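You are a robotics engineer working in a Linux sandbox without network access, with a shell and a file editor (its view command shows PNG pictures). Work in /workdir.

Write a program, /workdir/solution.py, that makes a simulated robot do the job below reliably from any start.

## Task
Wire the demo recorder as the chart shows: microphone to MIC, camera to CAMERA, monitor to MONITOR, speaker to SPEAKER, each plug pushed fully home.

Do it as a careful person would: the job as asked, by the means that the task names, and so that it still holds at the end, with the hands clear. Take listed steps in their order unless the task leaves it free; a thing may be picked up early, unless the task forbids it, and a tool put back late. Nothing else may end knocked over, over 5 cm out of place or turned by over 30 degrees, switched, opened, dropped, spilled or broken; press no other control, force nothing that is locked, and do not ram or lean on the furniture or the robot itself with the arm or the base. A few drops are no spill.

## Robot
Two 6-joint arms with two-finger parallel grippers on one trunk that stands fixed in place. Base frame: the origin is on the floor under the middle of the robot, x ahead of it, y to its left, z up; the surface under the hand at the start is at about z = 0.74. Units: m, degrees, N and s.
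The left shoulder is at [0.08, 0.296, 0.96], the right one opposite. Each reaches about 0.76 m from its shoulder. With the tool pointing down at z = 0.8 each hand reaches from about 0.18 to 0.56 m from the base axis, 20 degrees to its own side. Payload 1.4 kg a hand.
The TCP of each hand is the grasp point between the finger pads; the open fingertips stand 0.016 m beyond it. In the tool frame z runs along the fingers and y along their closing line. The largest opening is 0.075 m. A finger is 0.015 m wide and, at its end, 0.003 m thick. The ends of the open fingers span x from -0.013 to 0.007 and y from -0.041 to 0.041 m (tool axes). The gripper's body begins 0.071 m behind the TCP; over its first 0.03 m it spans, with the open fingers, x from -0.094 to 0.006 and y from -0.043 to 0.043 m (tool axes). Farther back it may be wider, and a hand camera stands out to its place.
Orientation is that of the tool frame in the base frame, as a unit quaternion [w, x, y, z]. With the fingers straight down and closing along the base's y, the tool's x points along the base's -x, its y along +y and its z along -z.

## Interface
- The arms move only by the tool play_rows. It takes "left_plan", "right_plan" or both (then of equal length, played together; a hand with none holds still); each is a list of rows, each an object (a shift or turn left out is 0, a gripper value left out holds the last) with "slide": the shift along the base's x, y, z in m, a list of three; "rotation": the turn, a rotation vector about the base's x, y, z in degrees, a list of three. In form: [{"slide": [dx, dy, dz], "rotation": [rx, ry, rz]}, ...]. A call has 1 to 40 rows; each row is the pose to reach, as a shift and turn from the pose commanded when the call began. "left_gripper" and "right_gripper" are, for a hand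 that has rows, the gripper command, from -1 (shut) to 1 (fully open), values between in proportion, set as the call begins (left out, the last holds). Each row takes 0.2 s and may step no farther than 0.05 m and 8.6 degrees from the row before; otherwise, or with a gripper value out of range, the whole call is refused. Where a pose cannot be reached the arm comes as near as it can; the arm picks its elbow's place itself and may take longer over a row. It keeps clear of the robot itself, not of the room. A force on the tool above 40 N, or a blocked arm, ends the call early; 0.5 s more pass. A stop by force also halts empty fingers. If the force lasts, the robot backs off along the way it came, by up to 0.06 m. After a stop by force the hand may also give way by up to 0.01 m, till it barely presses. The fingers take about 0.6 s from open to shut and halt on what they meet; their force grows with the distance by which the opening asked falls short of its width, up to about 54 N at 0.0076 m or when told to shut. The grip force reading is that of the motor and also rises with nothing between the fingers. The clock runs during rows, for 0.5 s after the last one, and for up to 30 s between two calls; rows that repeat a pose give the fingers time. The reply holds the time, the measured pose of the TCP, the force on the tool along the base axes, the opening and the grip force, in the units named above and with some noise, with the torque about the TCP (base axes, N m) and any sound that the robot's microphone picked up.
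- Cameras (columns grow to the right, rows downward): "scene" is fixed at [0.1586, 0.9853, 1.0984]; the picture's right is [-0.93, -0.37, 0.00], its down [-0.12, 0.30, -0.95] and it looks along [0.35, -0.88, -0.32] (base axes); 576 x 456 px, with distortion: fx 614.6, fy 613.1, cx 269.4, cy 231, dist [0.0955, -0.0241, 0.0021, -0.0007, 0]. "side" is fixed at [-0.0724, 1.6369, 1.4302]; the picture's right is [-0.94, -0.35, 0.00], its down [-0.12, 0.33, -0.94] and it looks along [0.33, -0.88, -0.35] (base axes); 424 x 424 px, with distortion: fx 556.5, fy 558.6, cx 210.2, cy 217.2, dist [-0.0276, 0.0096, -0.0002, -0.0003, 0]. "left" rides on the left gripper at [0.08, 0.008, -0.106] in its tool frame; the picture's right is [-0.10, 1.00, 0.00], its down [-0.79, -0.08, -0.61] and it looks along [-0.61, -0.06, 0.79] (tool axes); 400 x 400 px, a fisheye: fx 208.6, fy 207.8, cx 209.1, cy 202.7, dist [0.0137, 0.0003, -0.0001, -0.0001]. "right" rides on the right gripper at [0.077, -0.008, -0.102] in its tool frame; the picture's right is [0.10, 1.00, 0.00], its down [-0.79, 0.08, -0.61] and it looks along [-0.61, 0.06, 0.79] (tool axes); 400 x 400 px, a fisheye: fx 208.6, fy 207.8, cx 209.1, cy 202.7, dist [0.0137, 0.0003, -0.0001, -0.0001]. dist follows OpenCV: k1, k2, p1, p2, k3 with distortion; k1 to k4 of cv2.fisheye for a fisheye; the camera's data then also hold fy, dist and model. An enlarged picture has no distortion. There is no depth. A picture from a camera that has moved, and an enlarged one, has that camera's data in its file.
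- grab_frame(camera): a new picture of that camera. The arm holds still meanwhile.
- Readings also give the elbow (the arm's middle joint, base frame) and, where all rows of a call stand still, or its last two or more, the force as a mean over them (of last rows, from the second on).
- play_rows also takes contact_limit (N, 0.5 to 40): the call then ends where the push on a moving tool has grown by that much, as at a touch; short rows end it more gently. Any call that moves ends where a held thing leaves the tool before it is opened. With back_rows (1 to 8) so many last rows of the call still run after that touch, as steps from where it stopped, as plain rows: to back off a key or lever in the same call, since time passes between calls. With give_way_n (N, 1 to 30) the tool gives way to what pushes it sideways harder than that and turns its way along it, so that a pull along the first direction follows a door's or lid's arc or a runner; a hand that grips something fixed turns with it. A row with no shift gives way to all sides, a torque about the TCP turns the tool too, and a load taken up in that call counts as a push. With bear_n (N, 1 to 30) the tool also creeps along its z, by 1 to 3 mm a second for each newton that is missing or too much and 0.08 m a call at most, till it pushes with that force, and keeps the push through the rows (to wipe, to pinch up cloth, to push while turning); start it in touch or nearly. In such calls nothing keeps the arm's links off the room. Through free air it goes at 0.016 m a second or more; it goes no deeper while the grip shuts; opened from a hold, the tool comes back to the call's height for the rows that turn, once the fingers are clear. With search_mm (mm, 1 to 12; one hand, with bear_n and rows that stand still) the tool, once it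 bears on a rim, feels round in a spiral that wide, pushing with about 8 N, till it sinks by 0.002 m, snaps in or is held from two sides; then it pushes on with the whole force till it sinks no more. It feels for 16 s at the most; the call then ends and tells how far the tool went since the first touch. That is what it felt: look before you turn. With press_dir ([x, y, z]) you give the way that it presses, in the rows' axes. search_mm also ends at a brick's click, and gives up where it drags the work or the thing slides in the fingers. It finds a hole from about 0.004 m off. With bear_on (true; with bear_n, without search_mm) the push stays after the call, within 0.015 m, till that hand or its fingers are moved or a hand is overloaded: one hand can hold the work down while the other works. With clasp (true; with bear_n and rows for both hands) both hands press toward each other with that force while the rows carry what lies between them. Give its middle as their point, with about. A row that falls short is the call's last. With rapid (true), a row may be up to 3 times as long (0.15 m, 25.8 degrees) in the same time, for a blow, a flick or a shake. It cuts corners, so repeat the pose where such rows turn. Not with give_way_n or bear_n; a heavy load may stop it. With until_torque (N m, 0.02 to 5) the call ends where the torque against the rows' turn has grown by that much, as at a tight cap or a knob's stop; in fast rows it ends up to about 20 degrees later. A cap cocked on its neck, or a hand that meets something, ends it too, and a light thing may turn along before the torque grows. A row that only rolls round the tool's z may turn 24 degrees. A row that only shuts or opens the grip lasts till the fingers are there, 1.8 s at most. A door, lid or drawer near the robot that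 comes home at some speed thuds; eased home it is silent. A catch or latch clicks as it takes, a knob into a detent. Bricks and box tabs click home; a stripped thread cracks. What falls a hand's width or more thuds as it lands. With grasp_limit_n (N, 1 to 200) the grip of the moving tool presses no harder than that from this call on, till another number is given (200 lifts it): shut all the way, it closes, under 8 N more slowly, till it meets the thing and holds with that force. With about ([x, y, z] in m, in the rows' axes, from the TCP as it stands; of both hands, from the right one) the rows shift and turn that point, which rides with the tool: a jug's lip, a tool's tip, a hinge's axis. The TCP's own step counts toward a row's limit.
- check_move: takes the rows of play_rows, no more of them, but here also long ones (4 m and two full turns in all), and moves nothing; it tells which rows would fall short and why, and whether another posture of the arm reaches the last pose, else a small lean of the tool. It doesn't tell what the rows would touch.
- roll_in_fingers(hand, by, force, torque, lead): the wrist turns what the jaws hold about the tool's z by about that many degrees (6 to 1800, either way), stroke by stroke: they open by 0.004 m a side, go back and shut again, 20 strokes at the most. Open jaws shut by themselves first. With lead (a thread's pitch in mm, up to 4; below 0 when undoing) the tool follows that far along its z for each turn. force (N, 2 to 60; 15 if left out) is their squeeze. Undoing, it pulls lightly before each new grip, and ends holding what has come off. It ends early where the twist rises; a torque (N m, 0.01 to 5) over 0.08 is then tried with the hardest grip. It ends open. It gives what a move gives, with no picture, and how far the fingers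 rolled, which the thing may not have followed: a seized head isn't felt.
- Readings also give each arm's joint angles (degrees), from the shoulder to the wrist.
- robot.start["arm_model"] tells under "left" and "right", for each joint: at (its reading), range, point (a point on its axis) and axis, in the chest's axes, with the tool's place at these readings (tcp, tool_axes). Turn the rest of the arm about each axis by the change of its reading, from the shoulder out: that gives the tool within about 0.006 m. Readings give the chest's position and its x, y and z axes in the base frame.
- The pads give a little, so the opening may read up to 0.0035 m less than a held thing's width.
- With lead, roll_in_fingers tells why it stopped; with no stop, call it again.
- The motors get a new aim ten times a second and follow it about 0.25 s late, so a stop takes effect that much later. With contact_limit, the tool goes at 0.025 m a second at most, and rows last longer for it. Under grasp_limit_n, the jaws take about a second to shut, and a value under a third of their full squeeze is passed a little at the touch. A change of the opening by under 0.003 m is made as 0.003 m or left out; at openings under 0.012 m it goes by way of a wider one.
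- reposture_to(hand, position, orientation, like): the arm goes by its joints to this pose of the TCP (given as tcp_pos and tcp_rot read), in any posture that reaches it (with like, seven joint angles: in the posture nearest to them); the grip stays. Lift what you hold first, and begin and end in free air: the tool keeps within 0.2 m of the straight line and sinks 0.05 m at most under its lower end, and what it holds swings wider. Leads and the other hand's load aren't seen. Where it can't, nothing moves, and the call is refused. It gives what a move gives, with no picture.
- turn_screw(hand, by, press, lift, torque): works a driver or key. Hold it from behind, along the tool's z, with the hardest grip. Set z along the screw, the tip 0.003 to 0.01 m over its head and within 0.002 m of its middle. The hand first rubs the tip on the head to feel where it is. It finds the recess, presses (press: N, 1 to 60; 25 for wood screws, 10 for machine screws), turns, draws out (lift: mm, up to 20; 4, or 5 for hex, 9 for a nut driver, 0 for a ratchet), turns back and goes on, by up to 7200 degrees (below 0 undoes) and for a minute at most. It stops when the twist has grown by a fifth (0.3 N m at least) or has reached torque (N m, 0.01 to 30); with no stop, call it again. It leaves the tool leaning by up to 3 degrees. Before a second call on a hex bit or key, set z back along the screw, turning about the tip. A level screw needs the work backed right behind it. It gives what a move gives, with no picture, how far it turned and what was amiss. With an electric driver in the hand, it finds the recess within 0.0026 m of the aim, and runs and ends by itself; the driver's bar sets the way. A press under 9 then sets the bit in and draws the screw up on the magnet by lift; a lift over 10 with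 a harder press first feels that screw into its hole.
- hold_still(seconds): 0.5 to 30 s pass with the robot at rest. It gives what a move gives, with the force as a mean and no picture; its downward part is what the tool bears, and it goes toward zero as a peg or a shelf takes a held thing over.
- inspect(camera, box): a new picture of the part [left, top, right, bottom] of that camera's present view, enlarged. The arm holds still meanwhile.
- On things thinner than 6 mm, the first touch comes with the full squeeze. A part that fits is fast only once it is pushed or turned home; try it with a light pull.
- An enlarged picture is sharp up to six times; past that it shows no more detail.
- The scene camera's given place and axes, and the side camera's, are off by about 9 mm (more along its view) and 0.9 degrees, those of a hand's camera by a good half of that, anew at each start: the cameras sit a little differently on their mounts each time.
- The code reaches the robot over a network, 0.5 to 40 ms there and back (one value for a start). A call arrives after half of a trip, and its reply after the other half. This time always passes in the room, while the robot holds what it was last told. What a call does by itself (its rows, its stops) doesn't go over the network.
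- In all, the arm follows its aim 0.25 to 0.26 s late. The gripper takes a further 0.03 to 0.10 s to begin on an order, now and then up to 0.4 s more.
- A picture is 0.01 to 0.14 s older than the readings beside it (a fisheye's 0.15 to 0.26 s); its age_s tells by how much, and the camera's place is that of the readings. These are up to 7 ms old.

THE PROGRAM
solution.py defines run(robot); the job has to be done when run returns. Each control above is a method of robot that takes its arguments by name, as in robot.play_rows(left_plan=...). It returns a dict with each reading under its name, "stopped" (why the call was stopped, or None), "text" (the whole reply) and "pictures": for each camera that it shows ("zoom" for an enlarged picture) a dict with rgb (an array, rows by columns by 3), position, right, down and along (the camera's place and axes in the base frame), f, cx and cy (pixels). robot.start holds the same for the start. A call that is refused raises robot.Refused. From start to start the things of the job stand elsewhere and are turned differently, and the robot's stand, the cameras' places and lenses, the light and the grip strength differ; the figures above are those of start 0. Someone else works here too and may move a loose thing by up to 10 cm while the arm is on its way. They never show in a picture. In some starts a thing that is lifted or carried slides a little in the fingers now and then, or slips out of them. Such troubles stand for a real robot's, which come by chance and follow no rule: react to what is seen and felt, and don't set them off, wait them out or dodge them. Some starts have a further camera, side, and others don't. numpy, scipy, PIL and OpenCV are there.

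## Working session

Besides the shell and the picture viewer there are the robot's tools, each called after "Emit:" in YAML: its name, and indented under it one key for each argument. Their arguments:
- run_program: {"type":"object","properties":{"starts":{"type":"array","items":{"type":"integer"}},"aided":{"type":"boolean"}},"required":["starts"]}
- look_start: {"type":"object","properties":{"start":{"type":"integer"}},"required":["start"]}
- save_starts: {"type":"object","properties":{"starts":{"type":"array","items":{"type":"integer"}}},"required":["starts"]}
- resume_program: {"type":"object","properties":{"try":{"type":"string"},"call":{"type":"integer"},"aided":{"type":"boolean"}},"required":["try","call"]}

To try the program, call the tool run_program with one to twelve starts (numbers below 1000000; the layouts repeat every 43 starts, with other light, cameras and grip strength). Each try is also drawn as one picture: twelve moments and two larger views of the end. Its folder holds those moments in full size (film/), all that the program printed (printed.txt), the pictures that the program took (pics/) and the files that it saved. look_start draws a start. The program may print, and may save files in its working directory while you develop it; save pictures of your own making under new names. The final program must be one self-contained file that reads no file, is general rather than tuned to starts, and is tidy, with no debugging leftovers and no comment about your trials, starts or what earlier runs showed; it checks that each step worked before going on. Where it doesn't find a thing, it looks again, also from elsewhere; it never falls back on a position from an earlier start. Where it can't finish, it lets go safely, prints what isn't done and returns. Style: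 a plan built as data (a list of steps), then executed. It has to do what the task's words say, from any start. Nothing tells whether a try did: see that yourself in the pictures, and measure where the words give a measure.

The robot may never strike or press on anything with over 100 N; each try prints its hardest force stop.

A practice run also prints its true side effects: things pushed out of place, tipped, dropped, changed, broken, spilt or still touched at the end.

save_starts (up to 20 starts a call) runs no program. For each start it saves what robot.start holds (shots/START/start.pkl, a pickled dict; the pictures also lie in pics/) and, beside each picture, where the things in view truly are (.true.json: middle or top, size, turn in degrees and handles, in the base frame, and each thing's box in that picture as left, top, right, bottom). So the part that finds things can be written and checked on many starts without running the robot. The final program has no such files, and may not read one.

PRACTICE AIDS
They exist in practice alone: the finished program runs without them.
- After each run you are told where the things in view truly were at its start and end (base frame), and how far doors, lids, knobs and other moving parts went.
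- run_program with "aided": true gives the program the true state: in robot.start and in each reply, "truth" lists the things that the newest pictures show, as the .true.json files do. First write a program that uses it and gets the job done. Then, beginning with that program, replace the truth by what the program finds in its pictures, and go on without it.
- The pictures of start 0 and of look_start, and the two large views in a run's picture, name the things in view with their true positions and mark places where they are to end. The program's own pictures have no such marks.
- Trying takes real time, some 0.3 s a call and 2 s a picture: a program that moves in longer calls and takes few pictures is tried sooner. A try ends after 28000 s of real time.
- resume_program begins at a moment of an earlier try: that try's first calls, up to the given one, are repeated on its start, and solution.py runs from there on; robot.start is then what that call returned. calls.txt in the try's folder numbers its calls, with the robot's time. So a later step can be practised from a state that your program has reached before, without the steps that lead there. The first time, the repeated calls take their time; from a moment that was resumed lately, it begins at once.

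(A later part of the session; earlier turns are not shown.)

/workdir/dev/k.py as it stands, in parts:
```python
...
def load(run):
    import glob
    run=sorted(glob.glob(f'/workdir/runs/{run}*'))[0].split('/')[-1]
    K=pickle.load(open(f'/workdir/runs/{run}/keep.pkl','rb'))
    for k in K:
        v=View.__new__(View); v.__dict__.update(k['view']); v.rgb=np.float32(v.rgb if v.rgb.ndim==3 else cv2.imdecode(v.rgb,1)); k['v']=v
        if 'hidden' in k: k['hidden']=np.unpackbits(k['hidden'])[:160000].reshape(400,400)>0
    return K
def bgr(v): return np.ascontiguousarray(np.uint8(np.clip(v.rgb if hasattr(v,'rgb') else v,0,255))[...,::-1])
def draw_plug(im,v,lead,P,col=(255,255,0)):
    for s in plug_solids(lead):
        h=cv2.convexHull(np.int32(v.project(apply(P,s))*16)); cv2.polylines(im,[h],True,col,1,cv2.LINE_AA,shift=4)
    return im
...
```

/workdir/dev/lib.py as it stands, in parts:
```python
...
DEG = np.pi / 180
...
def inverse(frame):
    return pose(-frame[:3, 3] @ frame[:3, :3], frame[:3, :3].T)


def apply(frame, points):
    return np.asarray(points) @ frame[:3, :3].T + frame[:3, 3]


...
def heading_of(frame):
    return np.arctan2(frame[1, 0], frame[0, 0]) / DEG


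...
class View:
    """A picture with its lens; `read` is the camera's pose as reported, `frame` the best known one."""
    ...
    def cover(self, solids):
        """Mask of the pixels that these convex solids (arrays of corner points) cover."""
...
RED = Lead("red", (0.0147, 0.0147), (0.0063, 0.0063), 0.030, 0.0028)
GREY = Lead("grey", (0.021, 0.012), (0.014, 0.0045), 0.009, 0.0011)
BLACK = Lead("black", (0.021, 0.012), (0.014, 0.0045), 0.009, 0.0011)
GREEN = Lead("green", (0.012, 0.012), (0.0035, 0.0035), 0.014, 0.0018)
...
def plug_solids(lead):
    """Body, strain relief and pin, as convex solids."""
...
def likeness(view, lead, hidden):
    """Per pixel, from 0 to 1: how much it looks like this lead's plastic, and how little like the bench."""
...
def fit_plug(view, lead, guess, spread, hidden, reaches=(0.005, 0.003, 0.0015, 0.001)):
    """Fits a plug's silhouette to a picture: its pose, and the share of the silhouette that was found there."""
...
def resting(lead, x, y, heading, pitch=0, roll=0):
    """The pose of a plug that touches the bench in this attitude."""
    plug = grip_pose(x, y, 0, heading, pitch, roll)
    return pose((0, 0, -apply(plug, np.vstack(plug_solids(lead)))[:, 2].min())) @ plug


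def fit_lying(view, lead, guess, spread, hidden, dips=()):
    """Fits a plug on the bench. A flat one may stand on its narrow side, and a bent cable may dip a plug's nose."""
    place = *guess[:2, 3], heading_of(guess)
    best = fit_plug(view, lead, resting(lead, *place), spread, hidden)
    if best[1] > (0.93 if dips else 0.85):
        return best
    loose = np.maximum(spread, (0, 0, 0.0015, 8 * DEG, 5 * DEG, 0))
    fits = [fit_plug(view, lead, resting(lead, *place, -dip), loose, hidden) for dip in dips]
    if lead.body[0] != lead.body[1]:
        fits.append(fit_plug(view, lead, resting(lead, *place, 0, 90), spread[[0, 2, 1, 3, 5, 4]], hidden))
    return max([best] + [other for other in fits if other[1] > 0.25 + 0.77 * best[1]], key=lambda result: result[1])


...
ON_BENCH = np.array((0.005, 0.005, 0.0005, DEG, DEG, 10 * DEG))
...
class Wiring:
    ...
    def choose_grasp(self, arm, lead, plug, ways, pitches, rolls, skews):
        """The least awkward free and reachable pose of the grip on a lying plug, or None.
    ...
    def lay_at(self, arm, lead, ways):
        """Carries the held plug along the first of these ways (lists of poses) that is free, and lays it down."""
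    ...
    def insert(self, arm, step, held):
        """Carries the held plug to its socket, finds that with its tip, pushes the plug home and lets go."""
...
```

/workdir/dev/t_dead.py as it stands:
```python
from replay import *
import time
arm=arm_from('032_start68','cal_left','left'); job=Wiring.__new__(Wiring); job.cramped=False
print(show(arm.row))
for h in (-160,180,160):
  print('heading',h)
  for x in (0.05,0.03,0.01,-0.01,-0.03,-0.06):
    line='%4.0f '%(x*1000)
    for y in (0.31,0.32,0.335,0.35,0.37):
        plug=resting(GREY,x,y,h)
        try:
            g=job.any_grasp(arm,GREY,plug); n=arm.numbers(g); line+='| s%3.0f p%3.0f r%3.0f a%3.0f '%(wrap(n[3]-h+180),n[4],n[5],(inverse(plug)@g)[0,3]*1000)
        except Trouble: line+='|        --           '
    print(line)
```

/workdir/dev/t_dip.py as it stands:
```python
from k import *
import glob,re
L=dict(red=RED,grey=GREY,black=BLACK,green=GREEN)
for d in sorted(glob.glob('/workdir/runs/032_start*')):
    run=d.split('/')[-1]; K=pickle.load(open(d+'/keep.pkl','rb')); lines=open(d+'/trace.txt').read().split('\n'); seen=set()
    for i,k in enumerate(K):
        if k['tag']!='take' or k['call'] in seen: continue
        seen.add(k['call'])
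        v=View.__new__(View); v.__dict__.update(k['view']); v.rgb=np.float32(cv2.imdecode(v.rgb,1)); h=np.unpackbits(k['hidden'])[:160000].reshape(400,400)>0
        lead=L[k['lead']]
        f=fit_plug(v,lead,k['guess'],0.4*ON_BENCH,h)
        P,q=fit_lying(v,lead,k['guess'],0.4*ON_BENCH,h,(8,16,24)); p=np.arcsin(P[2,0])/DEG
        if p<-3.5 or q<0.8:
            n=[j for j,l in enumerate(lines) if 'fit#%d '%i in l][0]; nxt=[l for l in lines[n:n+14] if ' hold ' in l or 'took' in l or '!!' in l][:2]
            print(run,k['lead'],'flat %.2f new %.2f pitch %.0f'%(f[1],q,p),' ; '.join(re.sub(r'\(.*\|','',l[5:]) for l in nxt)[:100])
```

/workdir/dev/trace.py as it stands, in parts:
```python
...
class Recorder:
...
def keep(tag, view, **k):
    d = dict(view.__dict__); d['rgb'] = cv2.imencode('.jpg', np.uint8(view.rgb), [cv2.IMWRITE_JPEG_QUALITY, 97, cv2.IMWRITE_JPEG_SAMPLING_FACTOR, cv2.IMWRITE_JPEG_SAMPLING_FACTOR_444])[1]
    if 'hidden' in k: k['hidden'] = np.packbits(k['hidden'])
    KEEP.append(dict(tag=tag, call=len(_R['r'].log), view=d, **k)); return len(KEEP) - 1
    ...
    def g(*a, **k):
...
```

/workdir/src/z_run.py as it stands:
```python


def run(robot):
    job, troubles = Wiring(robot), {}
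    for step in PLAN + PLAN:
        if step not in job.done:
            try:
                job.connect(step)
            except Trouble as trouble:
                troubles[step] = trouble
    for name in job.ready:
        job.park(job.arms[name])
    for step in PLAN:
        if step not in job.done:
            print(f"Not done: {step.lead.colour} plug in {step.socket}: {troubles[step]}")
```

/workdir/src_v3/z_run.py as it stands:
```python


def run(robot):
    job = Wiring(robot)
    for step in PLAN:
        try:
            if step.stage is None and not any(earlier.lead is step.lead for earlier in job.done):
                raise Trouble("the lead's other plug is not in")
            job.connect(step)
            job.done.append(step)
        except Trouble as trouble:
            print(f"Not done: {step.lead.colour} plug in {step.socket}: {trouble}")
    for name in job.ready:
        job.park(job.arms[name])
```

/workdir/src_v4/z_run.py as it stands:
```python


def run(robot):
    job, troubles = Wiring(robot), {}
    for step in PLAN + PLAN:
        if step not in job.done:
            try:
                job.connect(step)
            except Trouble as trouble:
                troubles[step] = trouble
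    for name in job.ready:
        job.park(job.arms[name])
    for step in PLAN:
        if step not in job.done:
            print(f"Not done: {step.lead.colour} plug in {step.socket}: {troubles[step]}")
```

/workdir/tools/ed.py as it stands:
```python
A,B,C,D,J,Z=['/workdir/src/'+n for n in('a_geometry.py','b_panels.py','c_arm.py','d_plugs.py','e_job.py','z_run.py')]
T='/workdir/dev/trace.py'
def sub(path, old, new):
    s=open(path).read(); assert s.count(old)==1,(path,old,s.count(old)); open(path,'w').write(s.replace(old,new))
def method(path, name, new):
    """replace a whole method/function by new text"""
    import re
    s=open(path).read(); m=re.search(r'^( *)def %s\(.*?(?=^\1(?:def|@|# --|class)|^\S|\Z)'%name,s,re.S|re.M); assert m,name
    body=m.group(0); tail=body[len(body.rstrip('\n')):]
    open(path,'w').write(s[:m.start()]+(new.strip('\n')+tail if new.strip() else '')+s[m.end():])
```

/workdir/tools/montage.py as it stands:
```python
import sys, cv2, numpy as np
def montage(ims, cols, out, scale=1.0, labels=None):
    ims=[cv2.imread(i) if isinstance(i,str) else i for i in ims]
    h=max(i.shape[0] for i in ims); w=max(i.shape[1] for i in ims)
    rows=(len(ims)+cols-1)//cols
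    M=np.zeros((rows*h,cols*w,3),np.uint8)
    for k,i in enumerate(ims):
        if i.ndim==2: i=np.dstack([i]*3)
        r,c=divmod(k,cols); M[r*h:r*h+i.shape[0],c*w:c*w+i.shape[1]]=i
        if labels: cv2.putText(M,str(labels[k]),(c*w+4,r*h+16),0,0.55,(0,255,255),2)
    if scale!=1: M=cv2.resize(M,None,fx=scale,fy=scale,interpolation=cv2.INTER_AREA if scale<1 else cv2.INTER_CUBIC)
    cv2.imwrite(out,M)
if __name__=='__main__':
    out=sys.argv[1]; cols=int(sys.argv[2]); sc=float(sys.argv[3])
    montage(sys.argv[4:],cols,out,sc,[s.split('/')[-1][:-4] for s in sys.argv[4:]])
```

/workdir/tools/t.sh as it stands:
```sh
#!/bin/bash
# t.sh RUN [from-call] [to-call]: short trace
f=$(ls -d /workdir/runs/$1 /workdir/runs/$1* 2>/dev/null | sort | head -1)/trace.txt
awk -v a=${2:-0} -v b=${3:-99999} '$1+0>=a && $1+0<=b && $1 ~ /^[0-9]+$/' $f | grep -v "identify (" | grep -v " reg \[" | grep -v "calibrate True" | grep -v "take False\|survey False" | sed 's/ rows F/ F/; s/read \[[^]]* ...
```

View /workdir/out/m1.png

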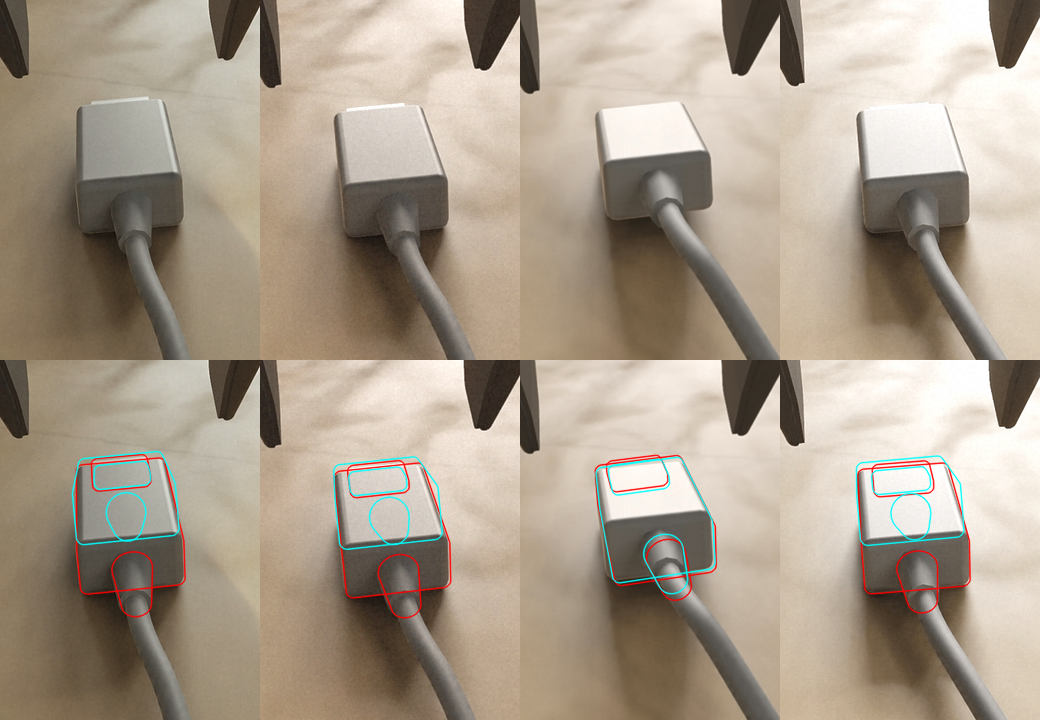

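```bash
cd /workdir/dev && cat > t_dip3.py <<'EOF'
from k import *
import glob,re
L=dict(red=RED,grey=GREY,black=BLACK,green=GREEN)
def region(v,lead,P,h):
    pl,fo=likeness(v,lead,h); m=v.cover(apply(P,s) for s in plug_solids(lead)[:2])&~h
    return ((pl+fo)/2-0.45)[m].sum()
ims=[]
for d in sorted(glob.glob('/workdir/runs/032_start*'))+glob.glob('/workdir/runs/030_start37')+glob.glob('/workdir/runs/031_*'):
    run=d.split('/')[-1]; K=pickle.load(open(d+'/keep.pkl','rb')); seen=set()
    for i,k in enumerate(K):
        if k['tag']!='take' or k['call'] in seen: continue
        seen.add(k['call'])
        v=View.__new__(View); v.__dict__.update(k['view']); v.rgb=np.float32(cv2.imdecode(v.rgb,1)); h=np.unpackbits(k['hidden'])[:160000].reshape(400,400)>0
        lead=L[k['lead']]; g=k['guess']; place=*g[:2,3],heading_of(g); sp=0.4*ON_BENCH
        if g[2,2]<0.5: continue
        f=fit_plug(v,lead,resting(lead,*place),sp,h)
        if f[1]>0.93: continue
        loose=np.maximum(sp,(0,0,0.0015,8*DEG,5*DEG,0))
        F=[fit_plug(v,lead,resting(lead,*place,-dip),loose,h) for dip in (8,16,24)]
        r0=region(v,lead,f[0],h)
        if max(x[1] for x in F)>f[1]+0.03 and any(np.arcsin(P[2,0])/DEG<-4 for P,q in F):
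            print(len(ims),run,k['lead'],'flat %.2f'%f[1],' | '.join('%3.0f q%.2f r%.2f'%(np.arcsin(P[2,0])/DEG,q,region(v,lead,P,h)/r0) for P,q in F))
            P=max(F,key=lambda x:x[1]+region(v,lead,x[0],h)/r0)[0]
            im=draw_plug(draw_plug(bgr(v),v,lead,f[0],(0,0,255)),v,lead,P)[::-1,::-1][60:340,90:310].copy(); cv2.putText(im,str(len(ims)),(5,20),0,0.7,(255,0,0),2); ims.append(im)
ims+=[ims[0]*0]*(-len(ims)%7)
cv2.imwrite('/workdir/out/m1.png',np.vstack([np.hstack(ims[k:k+7]) for k in range(0,len(ims),7)]))
EOF
python3 t_dip3.py
```

```text
0 032_start24 grey flat 0.90   3 q0.91 r1.00 | -18 q0.99 r0.74 | -18 q0.97 r0.75
1 032_start24 black flat 0.86   2 q0.94 r0.99 | -12 q0.69 r0.45 | -17 q0.93 r0.32
2 032_start26 grey flat 0.92   4 q0.94 r1.01 | -18 q0.97 r0.87 | -18 q0.94 r0.87
3 032_start26 black flat 0.75   1 q0.77 r0.99 |  -1 q0.80 r0.84 | -14 q0.68 r0.32
4 032_start46 grey flat 0.65 -10 q0.86 r1.01 |  -9 q0.83 r1.05 | -17 q0.73 r1.02
5 032_start46 black flat 0.68   4 q0.64 r0.91 |   1 q0.64 r0.80 | -13 q0.74 r0.25
6 032_start46 green flat 0.90   1 q0.94 r1.00 |  -2 q0.90 r0.95 | -17 q0.82 r0.52
7 032_start63 grey flat 0.80   3 q0.80 r1.21 | -16 q0.87 r1.15 | -16 q0.89 r1.15
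8 032_start63 green flat 0.90   2 q0.94 r0.96 |  -8 q0.80 r0.45 | -13 q0.83 r0.20
9 032_start65 grey flat 0.65  -9 q0.94 r1.05 |  -8 q0.94 r1.07 | -16 q0.80 r1.03
10 032_start66 grey flat 0.79  -8 q0.91 r1.04 | -10 q0.95 r1.03 | -17 q0.76 r0.95
11 032_start66 black flat 0.80   3 q0.86 r1.04 | -14 q0.71 r0.41 | -16 q0.81 r0.30
12 032_start73 grey flat 0.90  -5 q0.98 r0.98 |  -6 q0.96 r0.97 | -31 q0.85 r0.76
13 032_start73 grey flat 0.66  11 q0.84 r1.26 |   8 q0.85 r1.23 |  -6 q0.66 r1.00
14 032_start77 grey flat 0.81   2 q0.82 r1.07 | -17 q0.91 r1.68 | -17 q0.93 r1.68
15 032_start77 black flat 0.90   2 q0.93 r1.00 |   2 q0.94 r1.00 | -11 q0.63 r0.75
16 032_start80 grey flat 0.72  -7 q0.56 r1.03 | -12 q0.95 r1.03 | -12 q0.92 r1.03
17 032_start83 grey flat 0.88 -11 q0.98 r1.05 | -11 q0.98 r1.06 | -11 q0.98 r1.06
18 032_start83 grey flat 0.59 -12 q0.97 r1.17 | -13 q0.97 r1.17 | -13 q0.97 r1.17
19 032_start83 grey flat 0.87   0 q0.95 r1.03 |   0 q0.98 r1.03 | -17 q0.81 r0.65
20 032_start83 black flat 0.88   2 q0.92 r1.02 | -11 q0.77 r0.54 | -16 q0.81 r0.29
21 031_start34 grey flat 0.50  11 q0.50 r0.96 |  -1 q0.65 r0.99 | -17 q0.80 r1.07
22 031_start27 grey flat 0.13  14 q0.36 r2.99 |   5 q0.37 r3.00 |  -7 q0.16 r1.76
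```

View /workdir/out/m1.png

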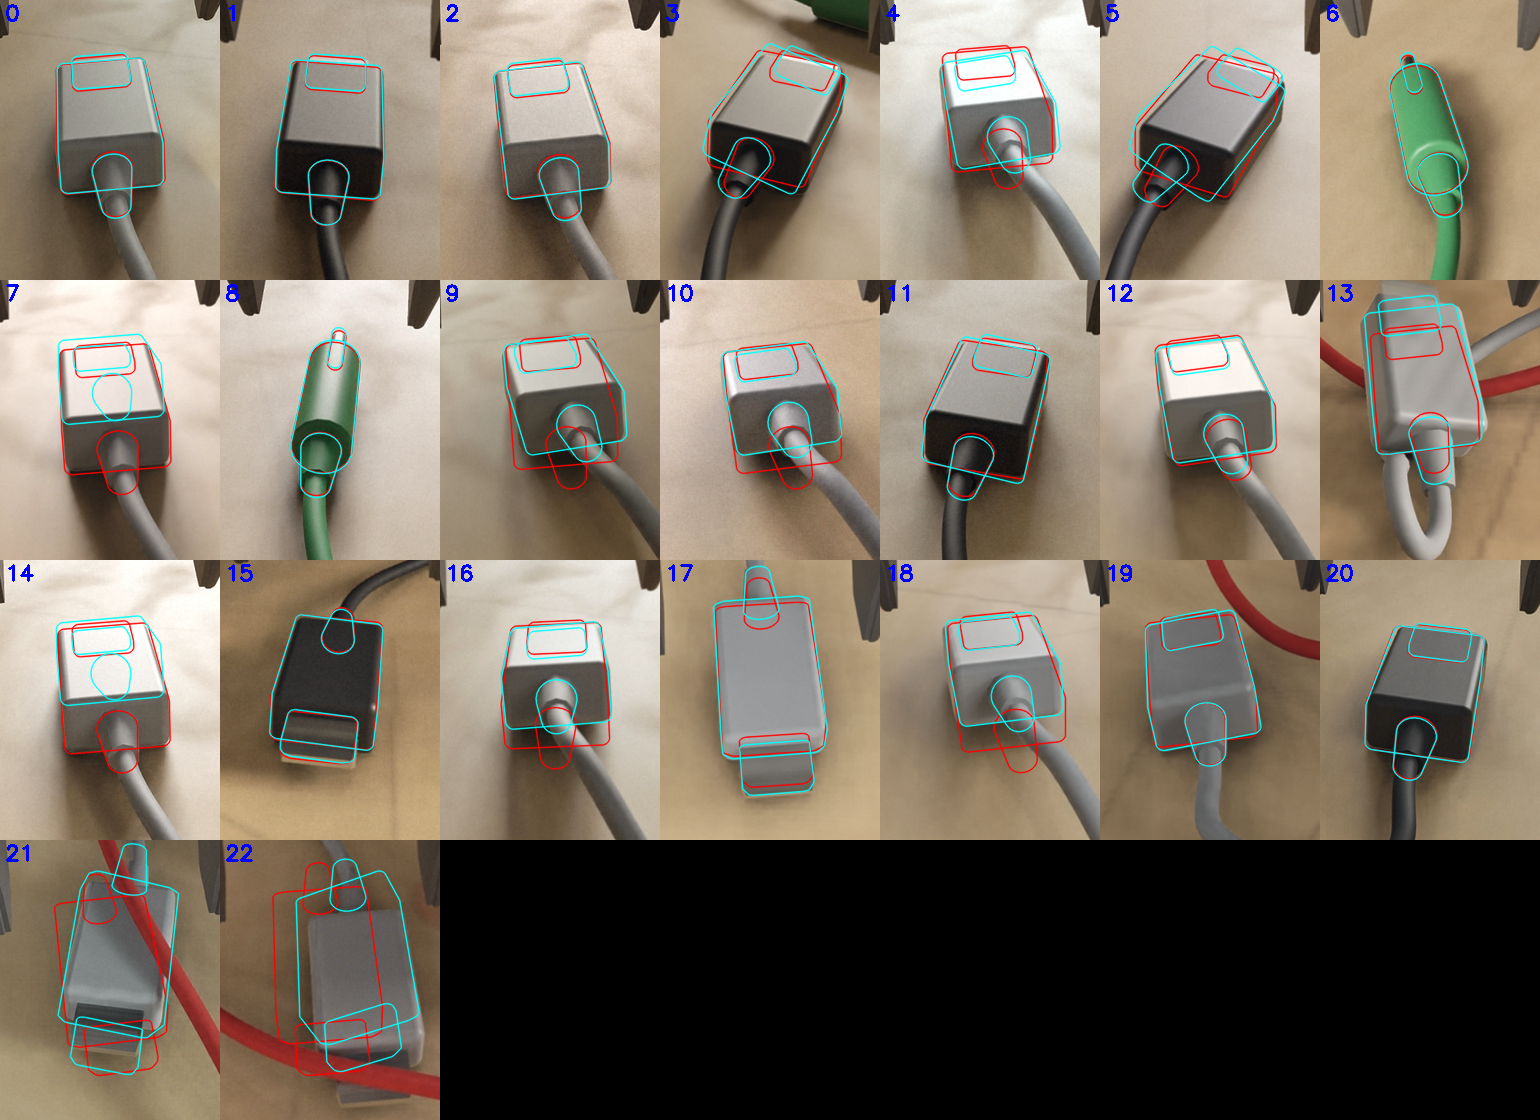

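```bash
cd /workdir/dev && sed -i "s/'%3.0f q%.2f r%.2f'%(np.arcsin(P\[2,0\])\/DEG,q,region(v,lead,P,h)\/r0)/'%3.0f q%.2f s%.1f'%(np.arcsin(P[2,0])\/DEG,q,(inverse(g)@P)[0,3]*1000)/; s/'flat %.2f'%f\[1\]/'flat %.2f s%.1f'%(f[1],(inverse(g)@f[0])[0,3]*1000)/" t_dip3.py && python3 t_dip3.py; tools=/workdir/tools; $tools/t.sh 032_start83 | grep -B12 "slid" | cut -c1-130
```

```text
0 032_start24 grey flat 0.90 s-0.3   3 q0.91 s2.2 | -18 q0.99 s6.1 | -18 q0.97 s5.7
1 032_start24 black flat 0.86 s0.5   2 q0.94 s0.8 | -12 q0.69 s4.5 | -17 q0.93 s4.1
2 032_start26 grey flat 0.92 s0.1   4 q0.94 s2.4 | -18 q0.97 s6.8 | -18 q0.94 s6.2
3 032_start26 black flat 0.75 s4.2   1 q0.77 s4.0 |  -1 q0.80 s3.8 | -14 q0.68 s3.7
4 032_start46 grey flat 0.65 s5.2 -10 q0.86 s2.0 |  -9 q0.83 s2.4 | -17 q0.73 s0.6
5 032_start46 black flat 0.68 s3.1   4 q0.64 s6.5 |   1 q0.64 s5.3 | -13 q0.74 s5.8
6 032_start46 green flat 0.90 s1.0   1 q0.94 s-1.0 |  -2 q0.90 s-1.5 | -17 q0.82 s1.6
7 032_start63 grey flat 0.80 s-1.3   3 q0.80 s1.6 | -16 q0.87 s7.9 | -16 q0.89 s7.4
8 032_start63 green flat 0.90 s0.7   2 q0.94 s-0.6 |  -8 q0.80 s1.4 | -13 q0.83 s0.7
9 032_start65 grey flat 0.65 s0.5  -9 q0.94 s3.2 |  -8 q0.94 s2.8 | -16 q0.80 s1.6
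10 032_start66 grey flat 0.79 s-0.3  -8 q0.91 s2.5 | -10 q0.95 s1.2 | -17 q0.76 s2.6
11 032_start66 black flat 0.80 s0.7   3 q0.86 s0.6 | -14 q0.71 s3.6 | -16 q0.81 s4.3
12 032_start73 grey flat 0.90 s2.6  -5 q0.98 s2.3 |  -6 q0.96 s1.9 | -31 q0.85 s4.9
13 032_start73 grey flat 0.66 s5.9  11 q0.84 s-0.9 |   8 q0.85 s-1.8 |  -6 q0.66 s-0.8
14 032_start77 grey flat 0.81 s-0.0   2 q0.82 s1.8 | -17 q0.91 s7.0 | -17 q0.93 s6.5
15 032_start77 black flat 0.90 s-1.1   2 q0.93 s-1.5 |   2 q0.94 s-0.7 | -11 q0.63 s-1.3
16 032_start80 grey flat 0.72 s2.4  -7 q0.56 s3.1 | -12 q0.95 s3.3 | -12 q0.92 s2.7
17 032_start83 grey flat 0.88 s-2.7 -11 q0.98 s-1.9 | -11 q0.98 s-1.6 | -11 q0.98 s-1.2
18 032_start83 grey flat 0.59 s0.0 -12 q0.97 s2.5 | -13 q0.97 s1.7 | -13 q0.97 s1.3
19 032_start83 grey flat 0.87 s1.8   0 q0.95 s0.4 |   0 q0.98 s-0.5 | -17 q0.81 s2.1
20 032_start83 black flat 0.88 s0.5   2 q0.92 s1.9 | -11 q0.77 s2.6 | -16 q0.81 s3.8
21 031_start34 grey flat 0.50 s-3.2  11 q0.50 s-4.1 |  -1 q0.65 s-3.7 | -17 q0.80 s-4.4
22 031_start27 grey flat 0.13 s-0.8  14 q0.36 s3.4 |   5 q0.37 s2.2 |  -7 q0.16 s-1.2
 294 [play_rows] heard: snap
 295 press_home (9.0 27.9 40.9 | 0.2 -1.0 -0.1) F 15 f [-14. 4. -1.] w 20.0
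 301 fit#83 seen_in_socket (-15.9 28.0 39.9 | 0.3 0.4 -0.2) q 0.92 rel (0.1 0.0 -0.1 | 0.3 0.4 -0.2)
 301 fit#84 seen_in_socket (-16.1 28.0 40.0 | 0.3 0.4 -0.2) q 0.92 rel (5.9 0.0 0.0 | 0.3 0.4 -0.2)
 301 in socket (-15.9 28.0 39.9 | 0.3 0.4 -0.2)
 301 DONE CAMERA
 301 == step camera
 303 spot#85 [('0.93', '-171 186 110')]
 304 plug (-170.8 184.2 5.5 | 114.6 1.0 0.0)
 307 fit#89 take (-171.2 184.2 5.9 | 114.5 -0.2 -0.2) q 0.95 rel (0.2 0.4 -0.1 | -0.1 -0.2 -0.2)
 310 took at (-168.3 178.8 6.4 | 100.6 0.0 0.0) w 20.4
 312 fit#90 see_hold (-96.4 188.8 52.8 | 0.0 16.1 -1.3) q 0.86 rel (0.9 -0.2 -0.5 | 0.2 -14.1 -0.8)
 312 !! connect/attempt/insert/measure_hold/see_hold the plug has slid in the fingers
```

```bash
cd /workdir && cat > /tmp/e.py <<'EOF'
import sys; sys.path.insert(0,'/workdir/tools')
from ed import *
sub(D,'''for dip in dips]
''','''for dip in dips]
    fits = [(plug, agreed) for plug, agreed in fits if (inverse(guess) @ plug)[0, 3] < 0.0045 and plug[2, 0] < -0.07]
''')
EOF
python3 /tmp/e.py && tools/build.sh src/z_run.py dev/trace.py && cd dev && python3 t_dip.py | cut -c1-60 && cd ..
```

```text
032_start24 black flat 0.86 new 0.93 pitch -17  took at  -76
032_start26 black flat 0.75 new 0.75 pitch 0  took at  -76.3
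032_start46 grey flat 0.65 new 0.86 pitch -10  took at  -79.
032_start46 black flat 0.68 new 0.68 pitch 1  took at  -72.9
032_start65 grey flat 0.65 new 0.94 pitch -8  took at  -93.2
032_start65 black flat 0.76 new 0.76 pitch 1  took at  -81.1
032_start66 red flat 0.69 new 0.69 pitch 0  took at  3.7 24.
032_start66 grey flat 0.79 new 0.95 pitch -10  took at  -100
032_start66 black flat 0.80 new 0.80 pitch 1  took at  -95.7
032_start68 red flat 0.77 new 0.77 pitch 0  took at  -11.1 2
032_start68 black flat 0.79 new 0.79 pitch 1  took at  -82.1
032_start73 grey flat 0.90 new 0.98 pitch -5  took at  -76.0
032_start73 grey flat 0.64 new 0.64 pitch 0 !! connect/attem
032_start73 black flat 0.70 new 0.70 pitch 1  took at  -72.8
032_start73 grey flat 0.66 new 0.66 pitch 0 !! connect/attem
032_start80 grey flat 0.72 new 0.95 pitch -12  took at  -68.
032_start83 grey flat 0.88 new 0.98 pitch -11  took at  -0.5
032_start83 grey flat 0.59 new 0.97 pitch -12  took at  -72.
```

```bash
cd /workdir && cat > /tmp/e.py <<'EOF'
import sys; sys.path.insert(0,'/workdir/tools')
from ed import *
sub(D,'''    fits = [(plug, agreed) for plug, agreed in fits if (inverse(guess) @ plug)[0, 3] < 0.0045 and plug[2, 0] < -0.07]
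''','''    # Seen from behind, the top face alone looks like a dipped plug that lies farther on.
    fits = [(plug, agreed - 25 * max(0, (inverse(guess) @ plug)[0, 3])) for plug, agreed in fits if plug[2, 0] < -0.07]
''')
EOF
python3 /tmp/e.py && tools/build.sh src/z_run.py dev/trace.py && cd dev && python3 t_dip.py | cut -c1-60 | grep -v "pitch [01] "
```

```text
032_start46 grey flat 0.65 new 0.81 pitch -10  took at  -79.
032_start65 grey flat 0.65 new 0.87 pitch -8  took at  -93.2
032_start66 grey flat 0.79 new 0.92 pitch -10  took at  -100
032_start80 grey flat 0.72 new 0.86 pitch -12  took at  -68.
032_start83 grey flat 0.88 new 0.98 pitch -11  took at  -0.5
032_start83 grey flat 0.59 new 0.94 pitch -13  took at  -72.
```

Emit:
run_program:
  starts: [111,116,29,31,32,33,35,36,38,42,19,21]

```text
start 111: the program ran to its end; ended at 1184 s after 765 calls; force stops 2, the hardest at 40 N; side effects: none; picture: runs/033_start111/film.png
truly, at the start (base frame, m): red microphone lead middle [0.635, 0.416, 0.745]; red microphone plug middle [0.49, 0.417, 0.747], turned 80.0 degrees; red microphone plug middle [0.769, 0.361, 0.747], turned -101.0 degrees; grey video lead middle [0.612, 0.417, 0.744]; grey video plug middle [0.491, 0.35, 0.746], turned 110.0 degrees; grey video plug middle [0.746, 0.446, 0.747], turned -62.0 degrees; black video lead middle [0.599, -0.345, 0.743]; black video plug middle [0.474, -0.292, 0.746], turned 78.0 degrees; black video plug middle [0.735, -0.349, 0.746], turned -102.0 degrees; green speaker lead middle [0.522, -0.298, 0.748]; green speaker plug middle [0.387, -0.274, 0.746], turned 90.0 degrees
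truly, at the end (base frame, m): red microphone lead middle [0.419, 0.201, 0.768]; red microphone plug middle [0.494, 0.119, 0.78], turned -90.0 degrees; red microphone plug middle [0.494, 0.29, 0.78], turned -90.0 degrees; grey video lead middle [0.41, 0.129, 0.771]; grey video plug middle [0.483, 0.063, 0.78], turned -91.0 degrees; grey video plug middle [0.483, 0.201, 0.78], turned -90.0 degrees; black video lead middle [0.411, -0.06, 0.766]; black video plug middle [0.483, 0.007, 0.78], turned -88.0 degrees; black video plug middle [0.483, -0.131, 0.78], turned -90.0 degrees; green speaker lead middle [0.419, -0.135, 0.771]; green speaker plug middle [0.486, -0.049, 0.78], turned -89.0 degrees; green speaker plug middle [0.485, -0.225, 0.78], turned -89.0 degrees

start 116: the program ran to its end; ended at 726 s after 495 calls; force stops 0; side effects: none; picture: runs/033_start116/film.png
truly, at the start (base frame, m): red microphone lead middle [0.536, 0.461, 0.744]; red microphone plug middle [0.413, 0.386, 0.747], turned 115.0 degrees; red microphone plug middle [0.678, 0.483, 0.747], turned -67.0 degrees; grey video lead middle [0.594, 0.468, 0.745]; grey video plug middle [0.46, 0.481, 0.746], turned 69.0 degrees; grey video plug middle [0.717, 0.411, 0.746], turned -104.0 degrees; black video lead middle [0.585, -0.339, 0.743]; black video plug middle [0.45, -0.327, 0.746], turned 95.0 degrees; black video plug middle [0.716, -0.301, 0.746], turned -85.0 degrees; green speaker lead middle [0.458, -0.39, 0.743]; green speaker plug middle [0.34, -0.318, 0.746], turned 69.0 degrees; green speaker plug middle [0.594, -0.414, 0.746], turned -111.0 degrees
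truly, at the end (base frame, m): red microphone lead middle [0.37, 0.203, 0.763]; red microphone plug middle [0.444, 0.119, 0.78], turned -90.0 degrees; red microphone plug middle [0.444, 0.29, 0.78], turned -90.0 degrees; grey video lead middle [0.363, 0.131, 0.762]; grey video plug middle [0.433, 0.063, 0.78], turned -91.0 degrees; grey video plug middle [0.433, 0.201, 0.781], turned -90.0 degrees; black video lead middle [0.361, -0.06, 0.766]; black video plug middle [0.433, 0.006, 0.78], turned -89.0 degrees; black video plug middle [0.433, -0.131, 0.78], turned -91.0 degrees; green speaker lead middle [0.369, -0.135, 0.768]; green speaker plug middle [0.436, -0.049, 0.78], turned -89.0 degrees; green speaker plug middle [0.435, -0.225, 0.78], turned -90.0 degrees

start 29: the program ran to its end; ended at 774 s after 523 calls; force stops 1, the hardest at 40 N; side effects: none; picture: runs/033_start29/film.png
truly, at the start (base frame, m): red microphone lead middle [0.567, 0.357, 0.744]; red microphone plug middle [0.422, 0.378, 0.747], turned 72.0 degrees; red microphone plug middle [0.695, 0.288, 0.747], turned -108.0 degrees; grey video lead middle [0.499, 0.471, 0.743]; grey video plug middle [0.365, 0.448, 0.746], turned 89.0 degrees; grey video plug middle [0.632, 0.443, 0.746], turned -91.0 degrees; black video lead middle [0.444, -0.423, 0.743]; black video plug middle [0.309, -0.424, 0.746], turned 101.0 degrees; black video plug middle [0.571, -0.373, 0.746], turned -79.0 degrees; green speaker lead middle [0.461, -0.348, 0.743]; green speaker plug middle [0.323, -0.335, 0.746], turned 95.0 degrees; green speaker plug middle [0.594, -0.31, 0.746], turned -85.0 degrees
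truly, at the end (base frame, m): red microphone lead middle [0.369, 0.202, 0.763]; red microphone plug middle [0.444, 0.119, 0.78], turned -90.0 degrees; red microphone plug middle [0.443, 0.29, 0.78], turned -90.0 degrees; grey video lead middle [0.361, 0.13, 0.765]; grey video plug middle [0.433, 0.064, 0.78], turned -91.0 degrees; grey video plug middle [0.433, 0.201, 0.78], turned -89.0 degrees; black video lead middle [0.362, -0.059, 0.764]; black video plug middle [0.433, 0.006, 0.78], turned -89.0 degrees; black video plug middle [0.433, -0.131, 0.78], turned -91.0 degrees; green speaker lead middle [0.369, -0.135, 0.766]; green speaker plug middle [0.435, -0.049, 0.78], turned -89.0 degrees; green speaker plug middle [0.436, -0.225, 0.779], turned -90.0 degrees; mixing palette middle [0.654, -0.771, 0.929], turned -89.0 degrees

start 31: the program ran to its end; ended at 826 s after 540 calls; force stops 0; side effects: none; picture: runs/033_start31/film.png
truly, at the start (base frame, m): red microphone lead middle [0.588, 0.442, 0.744]; red microphone plug middle [0.442, 0.453, 0.747], turned 76.0 degrees; red microphone plug middle [0.721, 0.382, 0.747], turned -104.0 degrees; grey video lead middle [0.552, 0.557, 0.743]; grey video plug middle [0.423, 0.515, 0.746], turned 97.0 degrees; grey video plug middle [0.688, 0.548, 0.746], turned -83.0 degrees; black video lead middle [0.434, -0.367, 0.744]; black video plug middle [0.299, -0.357, 0.746], turned 96.0 degrees; black video plug middle [0.564, -0.328, 0.746], turned -83.0 degrees; green speaker lead middle [0.49, -0.321, 0.743]; green speaker plug middle [0.353, -0.303, 0.746], turned 93.0 degrees; green speaker plug middle [0.625, -0.289, 0.746], turned -88.0 degrees
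truly, at the end (base frame, m): red microphone lead middle [0.369, 0.253, 0.765]; red microphone plug middle [0.444, 0.169, 0.78], turned -90.0 degrees; red microphone plug middle [0.444, 0.34, 0.78], turned -90.0 degrees; grey video lead middle [0.36, 0.18, 0.767]; grey video plug middle [0.433, 0.113, 0.78], turned -91.0 degrees; grey video plug middle [0.433, 0.251, 0.781], turned -90.0 degrees; black video lead middle [0.361, -0.009, 0.766]; black video plug middle [0.433, 0.057, 0.78], turned -89.0 degrees; black video plug middle [0.433, -0.081, 0.78], turned -90.0 degrees; green speaker lead middle [0.369, -0.085, 0.77]; green speaker plug middle [0.436, 0.001, 0.78], turned -89.0 degrees; green speaker plug middle [0.436, -0.175, 0.78], turned -90.0 degrees

start 32: the program ran to its end; ended at 718 s after 477 calls; force stops 0; side effects: none; picture: runs/033_start32/film.png
truly, at the start (base frame, m): red microphone lead middle [0.507, 0.396, 0.744]; red microphone plug middle [0.376, 0.329, 0.747], turned 107.0 degrees; red microphone plug middle [0.651, 0.414, 0.747], turned -73.0 degrees; grey video lead middle [0.503, 0.511, 0.743]; grey video plug middle [0.367, 0.509, 0.746], turned 80.0 degrees; grey video plug middle [0.63, 0.463, 0.746], turned -100.0 degrees; black video lead middle [0.495, -0.41, 0.743]; black video plug middle [0.367, -0.365, 0.746], turned 81.0 degrees; black video plug middle [0.631, -0.406, 0.746], turned -99.0 degrees; green speaker lead middle [0.513, -0.332, 0.743]; green speaker plug middle [0.375, -0.318, 0.746], turned 95.0 degrees; green speaker plug middle [0.646, -0.296, 0.746], turned -85.0 degrees; wiring chart middle [0.728, -0.045, 0.873], turned -81.0 degrees
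truly, at the end (base frame, m): red microphone lead middle [0.369, 0.202, 0.766]; red microphone plug middle [0.444, 0.119, 0.78], turned -90.0 degrees; red microphone plug middle [0.444, 0.29, 0.78], turned -90.0 degrees; grey video lead middle [0.36, 0.13, 0.767]; grey video plug middle [0.433, 0.063, 0.78], turned -91.0 degrees; grey video plug middle [0.433, 0.201, 0.781], turned -90.0 degrees; black video lead middle [0.362, -0.06, 0.764]; black video plug middle [0.433, 0.007, 0.78], turned -89.0 degrees; black video plug middle [0.433, -0.131, 0.78], turned -90.0 degrees; green speaker lead middle [0.37, -0.136, 0.767]; green speaker plug middle [0.436, -0.049, 0.78], turned -89.0 degrees; green speaker plug middle [0.436, -0.225, 0.78], turned -89.0 degrees

start 33: the program ran to its end; ended at 812 s after 537 calls; force stops 0; side effects: none; picture: runs/033_start33/film.png
truly, at the start (base frame, m): red microphone lead middle [0.503, 0.338, 0.744]; red microphone plug middle [0.371, 0.277, 0.747], turned 104.0 degrees; red microphone plug middle [0.65, 0.348, 0.747], turned -76.0 degrees; grey video lead middle [0.481, 0.478, 0.743]; grey video plug middle [0.348, 0.453, 0.746], turned 90.0 degrees; grey video plug middle [0.615, 0.451, 0.746], turned -90.0 degrees; black video lead middle [0.502, -0.403, 0.743]; black video plug middle [0.371, -0.367, 0.746], turned 86.0 degrees; black video plug middle [0.637, -0.387, 0.746], turned -94.0 degrees; green speaker lead middle [0.574, -0.338, 0.743]; green speaker plug middle [0.438, -0.311, 0.746], turned 90.0 degrees; green speaker plug middle [0.71, -0.313, 0.746], turned -90.0 degrees
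truly, at the end (base frame, m): red microphone lead middle [0.371, 0.201, 0.762]; red microphone plug middle [0.444, 0.119, 0.78], turned -90.0 degrees; red microphone plug middle [0.444, 0.29, 0.78], turned -90.0 degrees; grey video lead middle [0.363, 0.131, 0.762]; grey video plug middle [0.433, 0.063, 0.78], turned -91.0 degrees; grey video plug middle [0.433, 0.201, 0.781], turned -90.0 degrees; black video lead middle [0.361, -0.06, 0.765]; black video plug middle [0.433, 0.006, 0.78], turned -89.0 degrees; black video plug middle [0.433, -0.131, 0.78], turned -90.0 degrees; green speaker lead middle [0.369, -0.135, 0.768]; green speaker plug middle [0.436, -0.049, 0.78], turned -89.0 degrees; green speaker plug middle [0.435, -0.225, 0.78], turned -90.0 degrees

start 35: the program ran to its end; ended at 1422 s after 842 calls; force stops 0; side effects: none; picture: runs/033_start35/film.png
truly, at the start (base frame, m): red microphone lead middle [0.528, 0.467, 0.744]; red microphone plug middle [0.384, 0.441, 0.747], turned 90.0 degrees; red microphone plug middle [0.672, 0.441, 0.747], turned -90.0 degrees; grey video lead middle [0.544, 0.566, 0.743]; grey video plug middle [0.409, 0.582, 0.746], turned 72.0 degrees; grey video plug middle [0.663, 0.5, 0.746], turned -108.0 degrees; black video lead middle [0.486, -0.4, 0.743]; black video plug middle [0.35, -0.405, 0.746], turned 103.0 degrees; black video plug middle [0.61, -0.345, 0.746], turned -77.0 degrees; green speaker lead middle [0.517, -0.133, 0.767]; green speaker plug middle [0.382, -0.144, 0.746], turned 96.0 degrees; green speaker plug middle [0.652, -0.116, 0.746], turned -84.0 degrees
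truly, at the end (base frame, m): red microphone lead middle [0.369, 0.252, 0.764]; red microphone plug middle [0.444, 0.169, 0.78], turned -90.0 degrees; red microphone plug middle [0.444, 0.34, 0.78], turned -90.0 degrees; grey video lead middle [0.361, 0.18, 0.766]; grey video plug middle [0.433, 0.113, 0.78], turned -91.0 degrees; grey video plug middle [0.433, 0.251, 0.78], turned -90.0 degrees; black video lead middle [0.36, -0.01, 0.769]; black video plug middle [0.433, 0.056, 0.78], turned -89.0 degrees; black video plug middle [0.433, -0.081, 0.781], turned -90.0 degrees; green speaker lead middle [0.349, -0.152, 0.748]; green speaker plug middle [0.229, -0.17, 0.702], turned -67.0 degrees; green speaker plug middle [0.493, -0.13, 0.749], turned 102.0 degrees
Not done: green plug in SPEAKER: no loose green plug was found
Not done: green plug in speaker: the lead's other plug is not in

start 36: the program ran to its end; ended at 761 s after 505 calls; force stops 0; side effects: none; picture: runs/033_start36/film.png
truly, at the start (base frame, m): red microphone lead middle [0.512, 0.344, 0.744]; red microphone plug middle [0.367, 0.322, 0.747], turned 89.0 degrees; red microphone plug middle [0.655, 0.316, 0.747], turned -91.0 degrees; grey video lead middle [0.577, 0.401, 0.743]; grey video plug middle [0.446, 0.365, 0.746], turned 95.0 degrees; grey video plug middle [0.712, 0.387, 0.746], turned -85.0 degrees; black video lead middle [0.513, -0.407, 0.743]; black video plug middle [0.377, -0.406, 0.746], turned 100.0 degrees; black video plug middle [0.64, -0.359, 0.746], turned -80.0 degrees; green speaker lead middle [0.518, -0.317, 0.743]; green speaker plug middle [0.388, -0.269, 0.746], turned 80.0 degrees; green speaker plug middle [0.656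, -0.315, 0.746], turned -100.0 degrees
truly, at the end (base frame, m): red microphone lead middle [0.37, 0.202, 0.763]; red microphone plug middle [0.444, 0.119, 0.78], turned -90.0 degrees; red microphone plug middle [0.444, 0.29, 0.78], turned -90.0 degrees; grey video lead middle [0.361, 0.13, 0.765]; grey video plug middle [0.433, 0.063, 0.78], turned -91.0 degrees; grey video plug middle [0.433, 0.201, 0.78], turned -90.0 degrees; black video lead middle [0.361, -0.059, 0.765]; black video plug middle [0.433, 0.006, 0.78], turned -89.0 degrees; black video plug middle [0.433, -0.131, 0.78], turned -91.0 degrees; green speaker lead middle [0.369, -0.135, 0.769]; green speaker plug middle [0.436, -0.049, 0.78], turned -89.0 degrees; green speaker plug middle [0.436, -0.225, 0.781], turned -90.0 degrees

start 38: the program ran to its end; ended at 736 s after 490 calls; force stops 1, the hardest at 40 N; side effects: none; picture: runs/033_start38/film.png
truly, at the start (base frame, m): red microphone lead middle [0.483, 0.409, 0.744]; red microphone plug middle [0.339, 0.383, 0.747], turned 90.0 degrees; red microphone plug middle [0.627, 0.383, 0.747], turned -90.0 degrees; grey video lead middle [0.442, 0.485, 0.743]; grey video plug middle [0.319, 0.428, 0.746], turned 104.0 degrees; grey video plug middle [0.578, 0.493, 0.746], turned -76.0 degrees; black video lead middle [0.483, -0.446, 0.743]; black video plug middle [0.37, -0.372, 0.746], turned 68.0 degrees; black video plug middle [0.617, -0.473, 0.746], turned -112.0 degrees; green speaker lead middle [0.527, -0.301, 0.743]; green speaker plug middle [0.397, -0.253, 0.746], turned 80.0 degrees; green speaker plug middle [0.665, -0.299, 0.746], turned -100.0 degrees
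truly, at the end (base frame, m): red microphone lead middle [0.369, 0.202, 0.764]; red microphone plug middle [0.444, 0.119, 0.78], turned -90.0 degrees; red microphone plug middle [0.444, 0.29, 0.78], turned -90.0 degrees; grey video lead middle [0.36, 0.13, 0.766]; grey video plug middle [0.433, 0.064, 0.78], turned -91.0 degrees; grey video plug middle [0.433, 0.201, 0.781], turned -90.0 degrees; black video lead middle [0.361, -0.06, 0.765]; black video plug middle [0.433, 0.006, 0.78], turned -89.0 degrees; black video plug middle [0.433, -0.131, 0.78], turned -90.0 degrees; green speaker lead middle [0.369, -0.135, 0.768]; green speaker plug middle [0.436, -0.049, 0.78], turned -90.0 degrees; green speaker plug middle [0.436, -0.225, 0.78], turned -89.0 degrees

start 42: the program ran to its end; ended at 933 s after 605 calls; force stops 0; side effects: none; picture: runs/033_start42/film.png
truly, at the start (base frame, m): red microphone lead middle [0.495, 0.297, 0.744]; red microphone plug middle [0.362, 0.236, 0.747], turned 105.0 degrees; red microphone plug middle [0.641, 0.309, 0.747], turned -75.0 degrees; grey video lead middle [0.632, 0.391, 0.743]; grey video plug middle [0.496, 0.396, 0.746], turned 77.0 degrees; grey video plug middle [0.757, 0.336, 0.746], turned -103.0 degrees; black video lead middle [0.473, -0.52, 0.743]; black video plug middle [0.351, -0.459, 0.746], turned 74.0 degrees; black video plug middle [0.608, -0.531, 0.746], turned -106.0 degrees; green speaker lead middle [0.599, -0.415, 0.743]; green speaker plug middle [0.461, -0.409, 0.746], turned 98.0 degrees; green speaker plug middle [0.73, -0.371, 0.746], turned -82.0 degrees
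truly, at the end (base frame, m): red microphone lead middle [0.419, 0.102, 0.766]; red microphone plug middle [0.494, 0.019, 0.78], turned -90.0 degrees; red microphone plug middle [0.494, 0.19, 0.78], turned -90.0 degrees; grey video lead middle [0.41, 0.029, 0.769]; grey video plug middle [0.483, -0.037, 0.78], turned -90.0 degrees; grey video plug middle [0.483, 0.101, 0.781], turned -90.0 degrees; black video lead middle [0.412, -0.159, 0.764]; black video plug middle [0.483, -0.094, 0.78], turned -89.0 degrees; black video plug middle [0.483, -0.231, 0.78], turned -90.0 degrees; green speaker lead middle [0.42, -0.235, 0.768]; green speaker plug middle [0.485, -0.149, 0.78], turned -89.0 degrees; green speaker plug middle [0.486, -0.325, 0.78], turned -89.0 degrees

start 19: the program ran to its end; ended at 789 s after 519 calls; force stops 0; side effects: none; picture: runs/033_start19/film.png
truly, at the start (base frame, m): red microphone lead middle [0.543, 0.341, 0.744]; red microphone plug middle [0.399, 0.317, 0.747], turned 90.0 degrees; red microphone plug middle [0.687, 0.314, 0.747], turned -90.0 degrees; grey video lead middle [0.486, 0.472, 0.743]; grey video plug middle [0.37, 0.401, 0.746], turned 111.0 degrees; grey video plug middle [0.62, 0.495, 0.746], turned -69.0 degrees; black video lead middle [0.545, -0.413, 0.743]; black video plug middle [0.421, -0.358, 0.746], turned 77.0 degrees; black video plug middle [0.681, -0.418, 0.746], turned -103.0 degrees; green speaker lead middle [0.443, -0.41, 0.745]; green speaker plug middle [0.308, -0.381, 0.746], turned 87.0 degrees; green speaker plug middle [0.581, -0.393, 0.746], turned -96.0 degrees
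truly, at the end (base frame, m): red microphone lead middle [0.368, 0.152, 0.765]; red microphone plug middle [0.443, 0.069, 0.78], turned -90.0 degrees; red microphone plug middle [0.444, 0.24, 0.78], turned -90.0 degrees; grey video lead middle [0.36, 0.08, 0.768]; grey video plug middle [0.433, 0.014, 0.78], turned -92.0 degrees; grey video plug middle [0.433, 0.151, 0.78], turned -90.0 degrees; black video lead middle [0.361, -0.11, 0.766]; black video plug middle [0.433, -0.043, 0.78], turned -89.0 degrees; black video plug middle [0.433, -0.181, 0.78], turned -90.0 degrees; green speaker lead middle [0.369, -0.186, 0.77]; green speaker plug middle [0.436, -0.099, 0.78], turned -89.0 degrees; green speaker plug middle [0.436, -0.275, 0.78], turned -89.0 degrees

start 21: the program ran to its end; ended at 1640 s after 1065 calls; force stops 1, the hardest at 40 N; side effects: none; picture: runs/033_start21/film.png
truly, at the start (base frame, m): red microphone lead middle [0.47, 0.393, 0.744]; red microphone plug middle [0.33, 0.351, 0.747], turned 97.0 degrees; red microphone plug middle [0.616, 0.384, 0.747], turned -83.0 degrees; grey video lead middle [0.446, 0.475, 0.743]; grey video plug middle [0.312, 0.452, 0.746], turned 89.0 degrees; grey video plug middle [0.579, 0.446, 0.746], turned -91.0 degrees; black video lead middle [0.532, -0.293, 0.749]; black video plug middle [0.397, -0.274, 0.746], turned 92.0 degrees; black video plug middle [0.664, -0.262, 0.746], turned -88.0 degrees; green speaker lead middle [0.431, -0.325, 0.743]; green speaker plug middle [0.295, -0.301, 0.746], turned 91.0 degrees; green speaker plug middle [0.567, -0.298, 0.746], turned -89.0 degrees
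truly, at the end (base frame, m): red microphone lead middle [0.369, 0.201, 0.767]; red microphone plug middle [0.444, 0.119, 0.78], turned -90.0 degrees; red microphone plug middle [0.444, 0.29, 0.78], turned -90.0 degrees; grey video lead middle [0.36, 0.13, 0.768]; grey video plug middle [0.433, 0.064, 0.78], turned -92.0 degrees; grey video plug middle [0.433, 0.201, 0.781], turned -90.0 degrees; black video lead middle [0.36, -0.059, 0.767]; black video plug middle [0.433, 0.007, 0.78], turned -89.0 degrees; black video plug middle [0.433, -0.131, 0.78], turned -91.0 degrees; green speaker lead middle [0.369, -0.135, 0.772]; green speaker plug middle [0.436, -0.049, 0.78], turned -89.0 degrees; green speaker plug middle [0.436, -0.225, 0.78], turned -90.0 degrees
```

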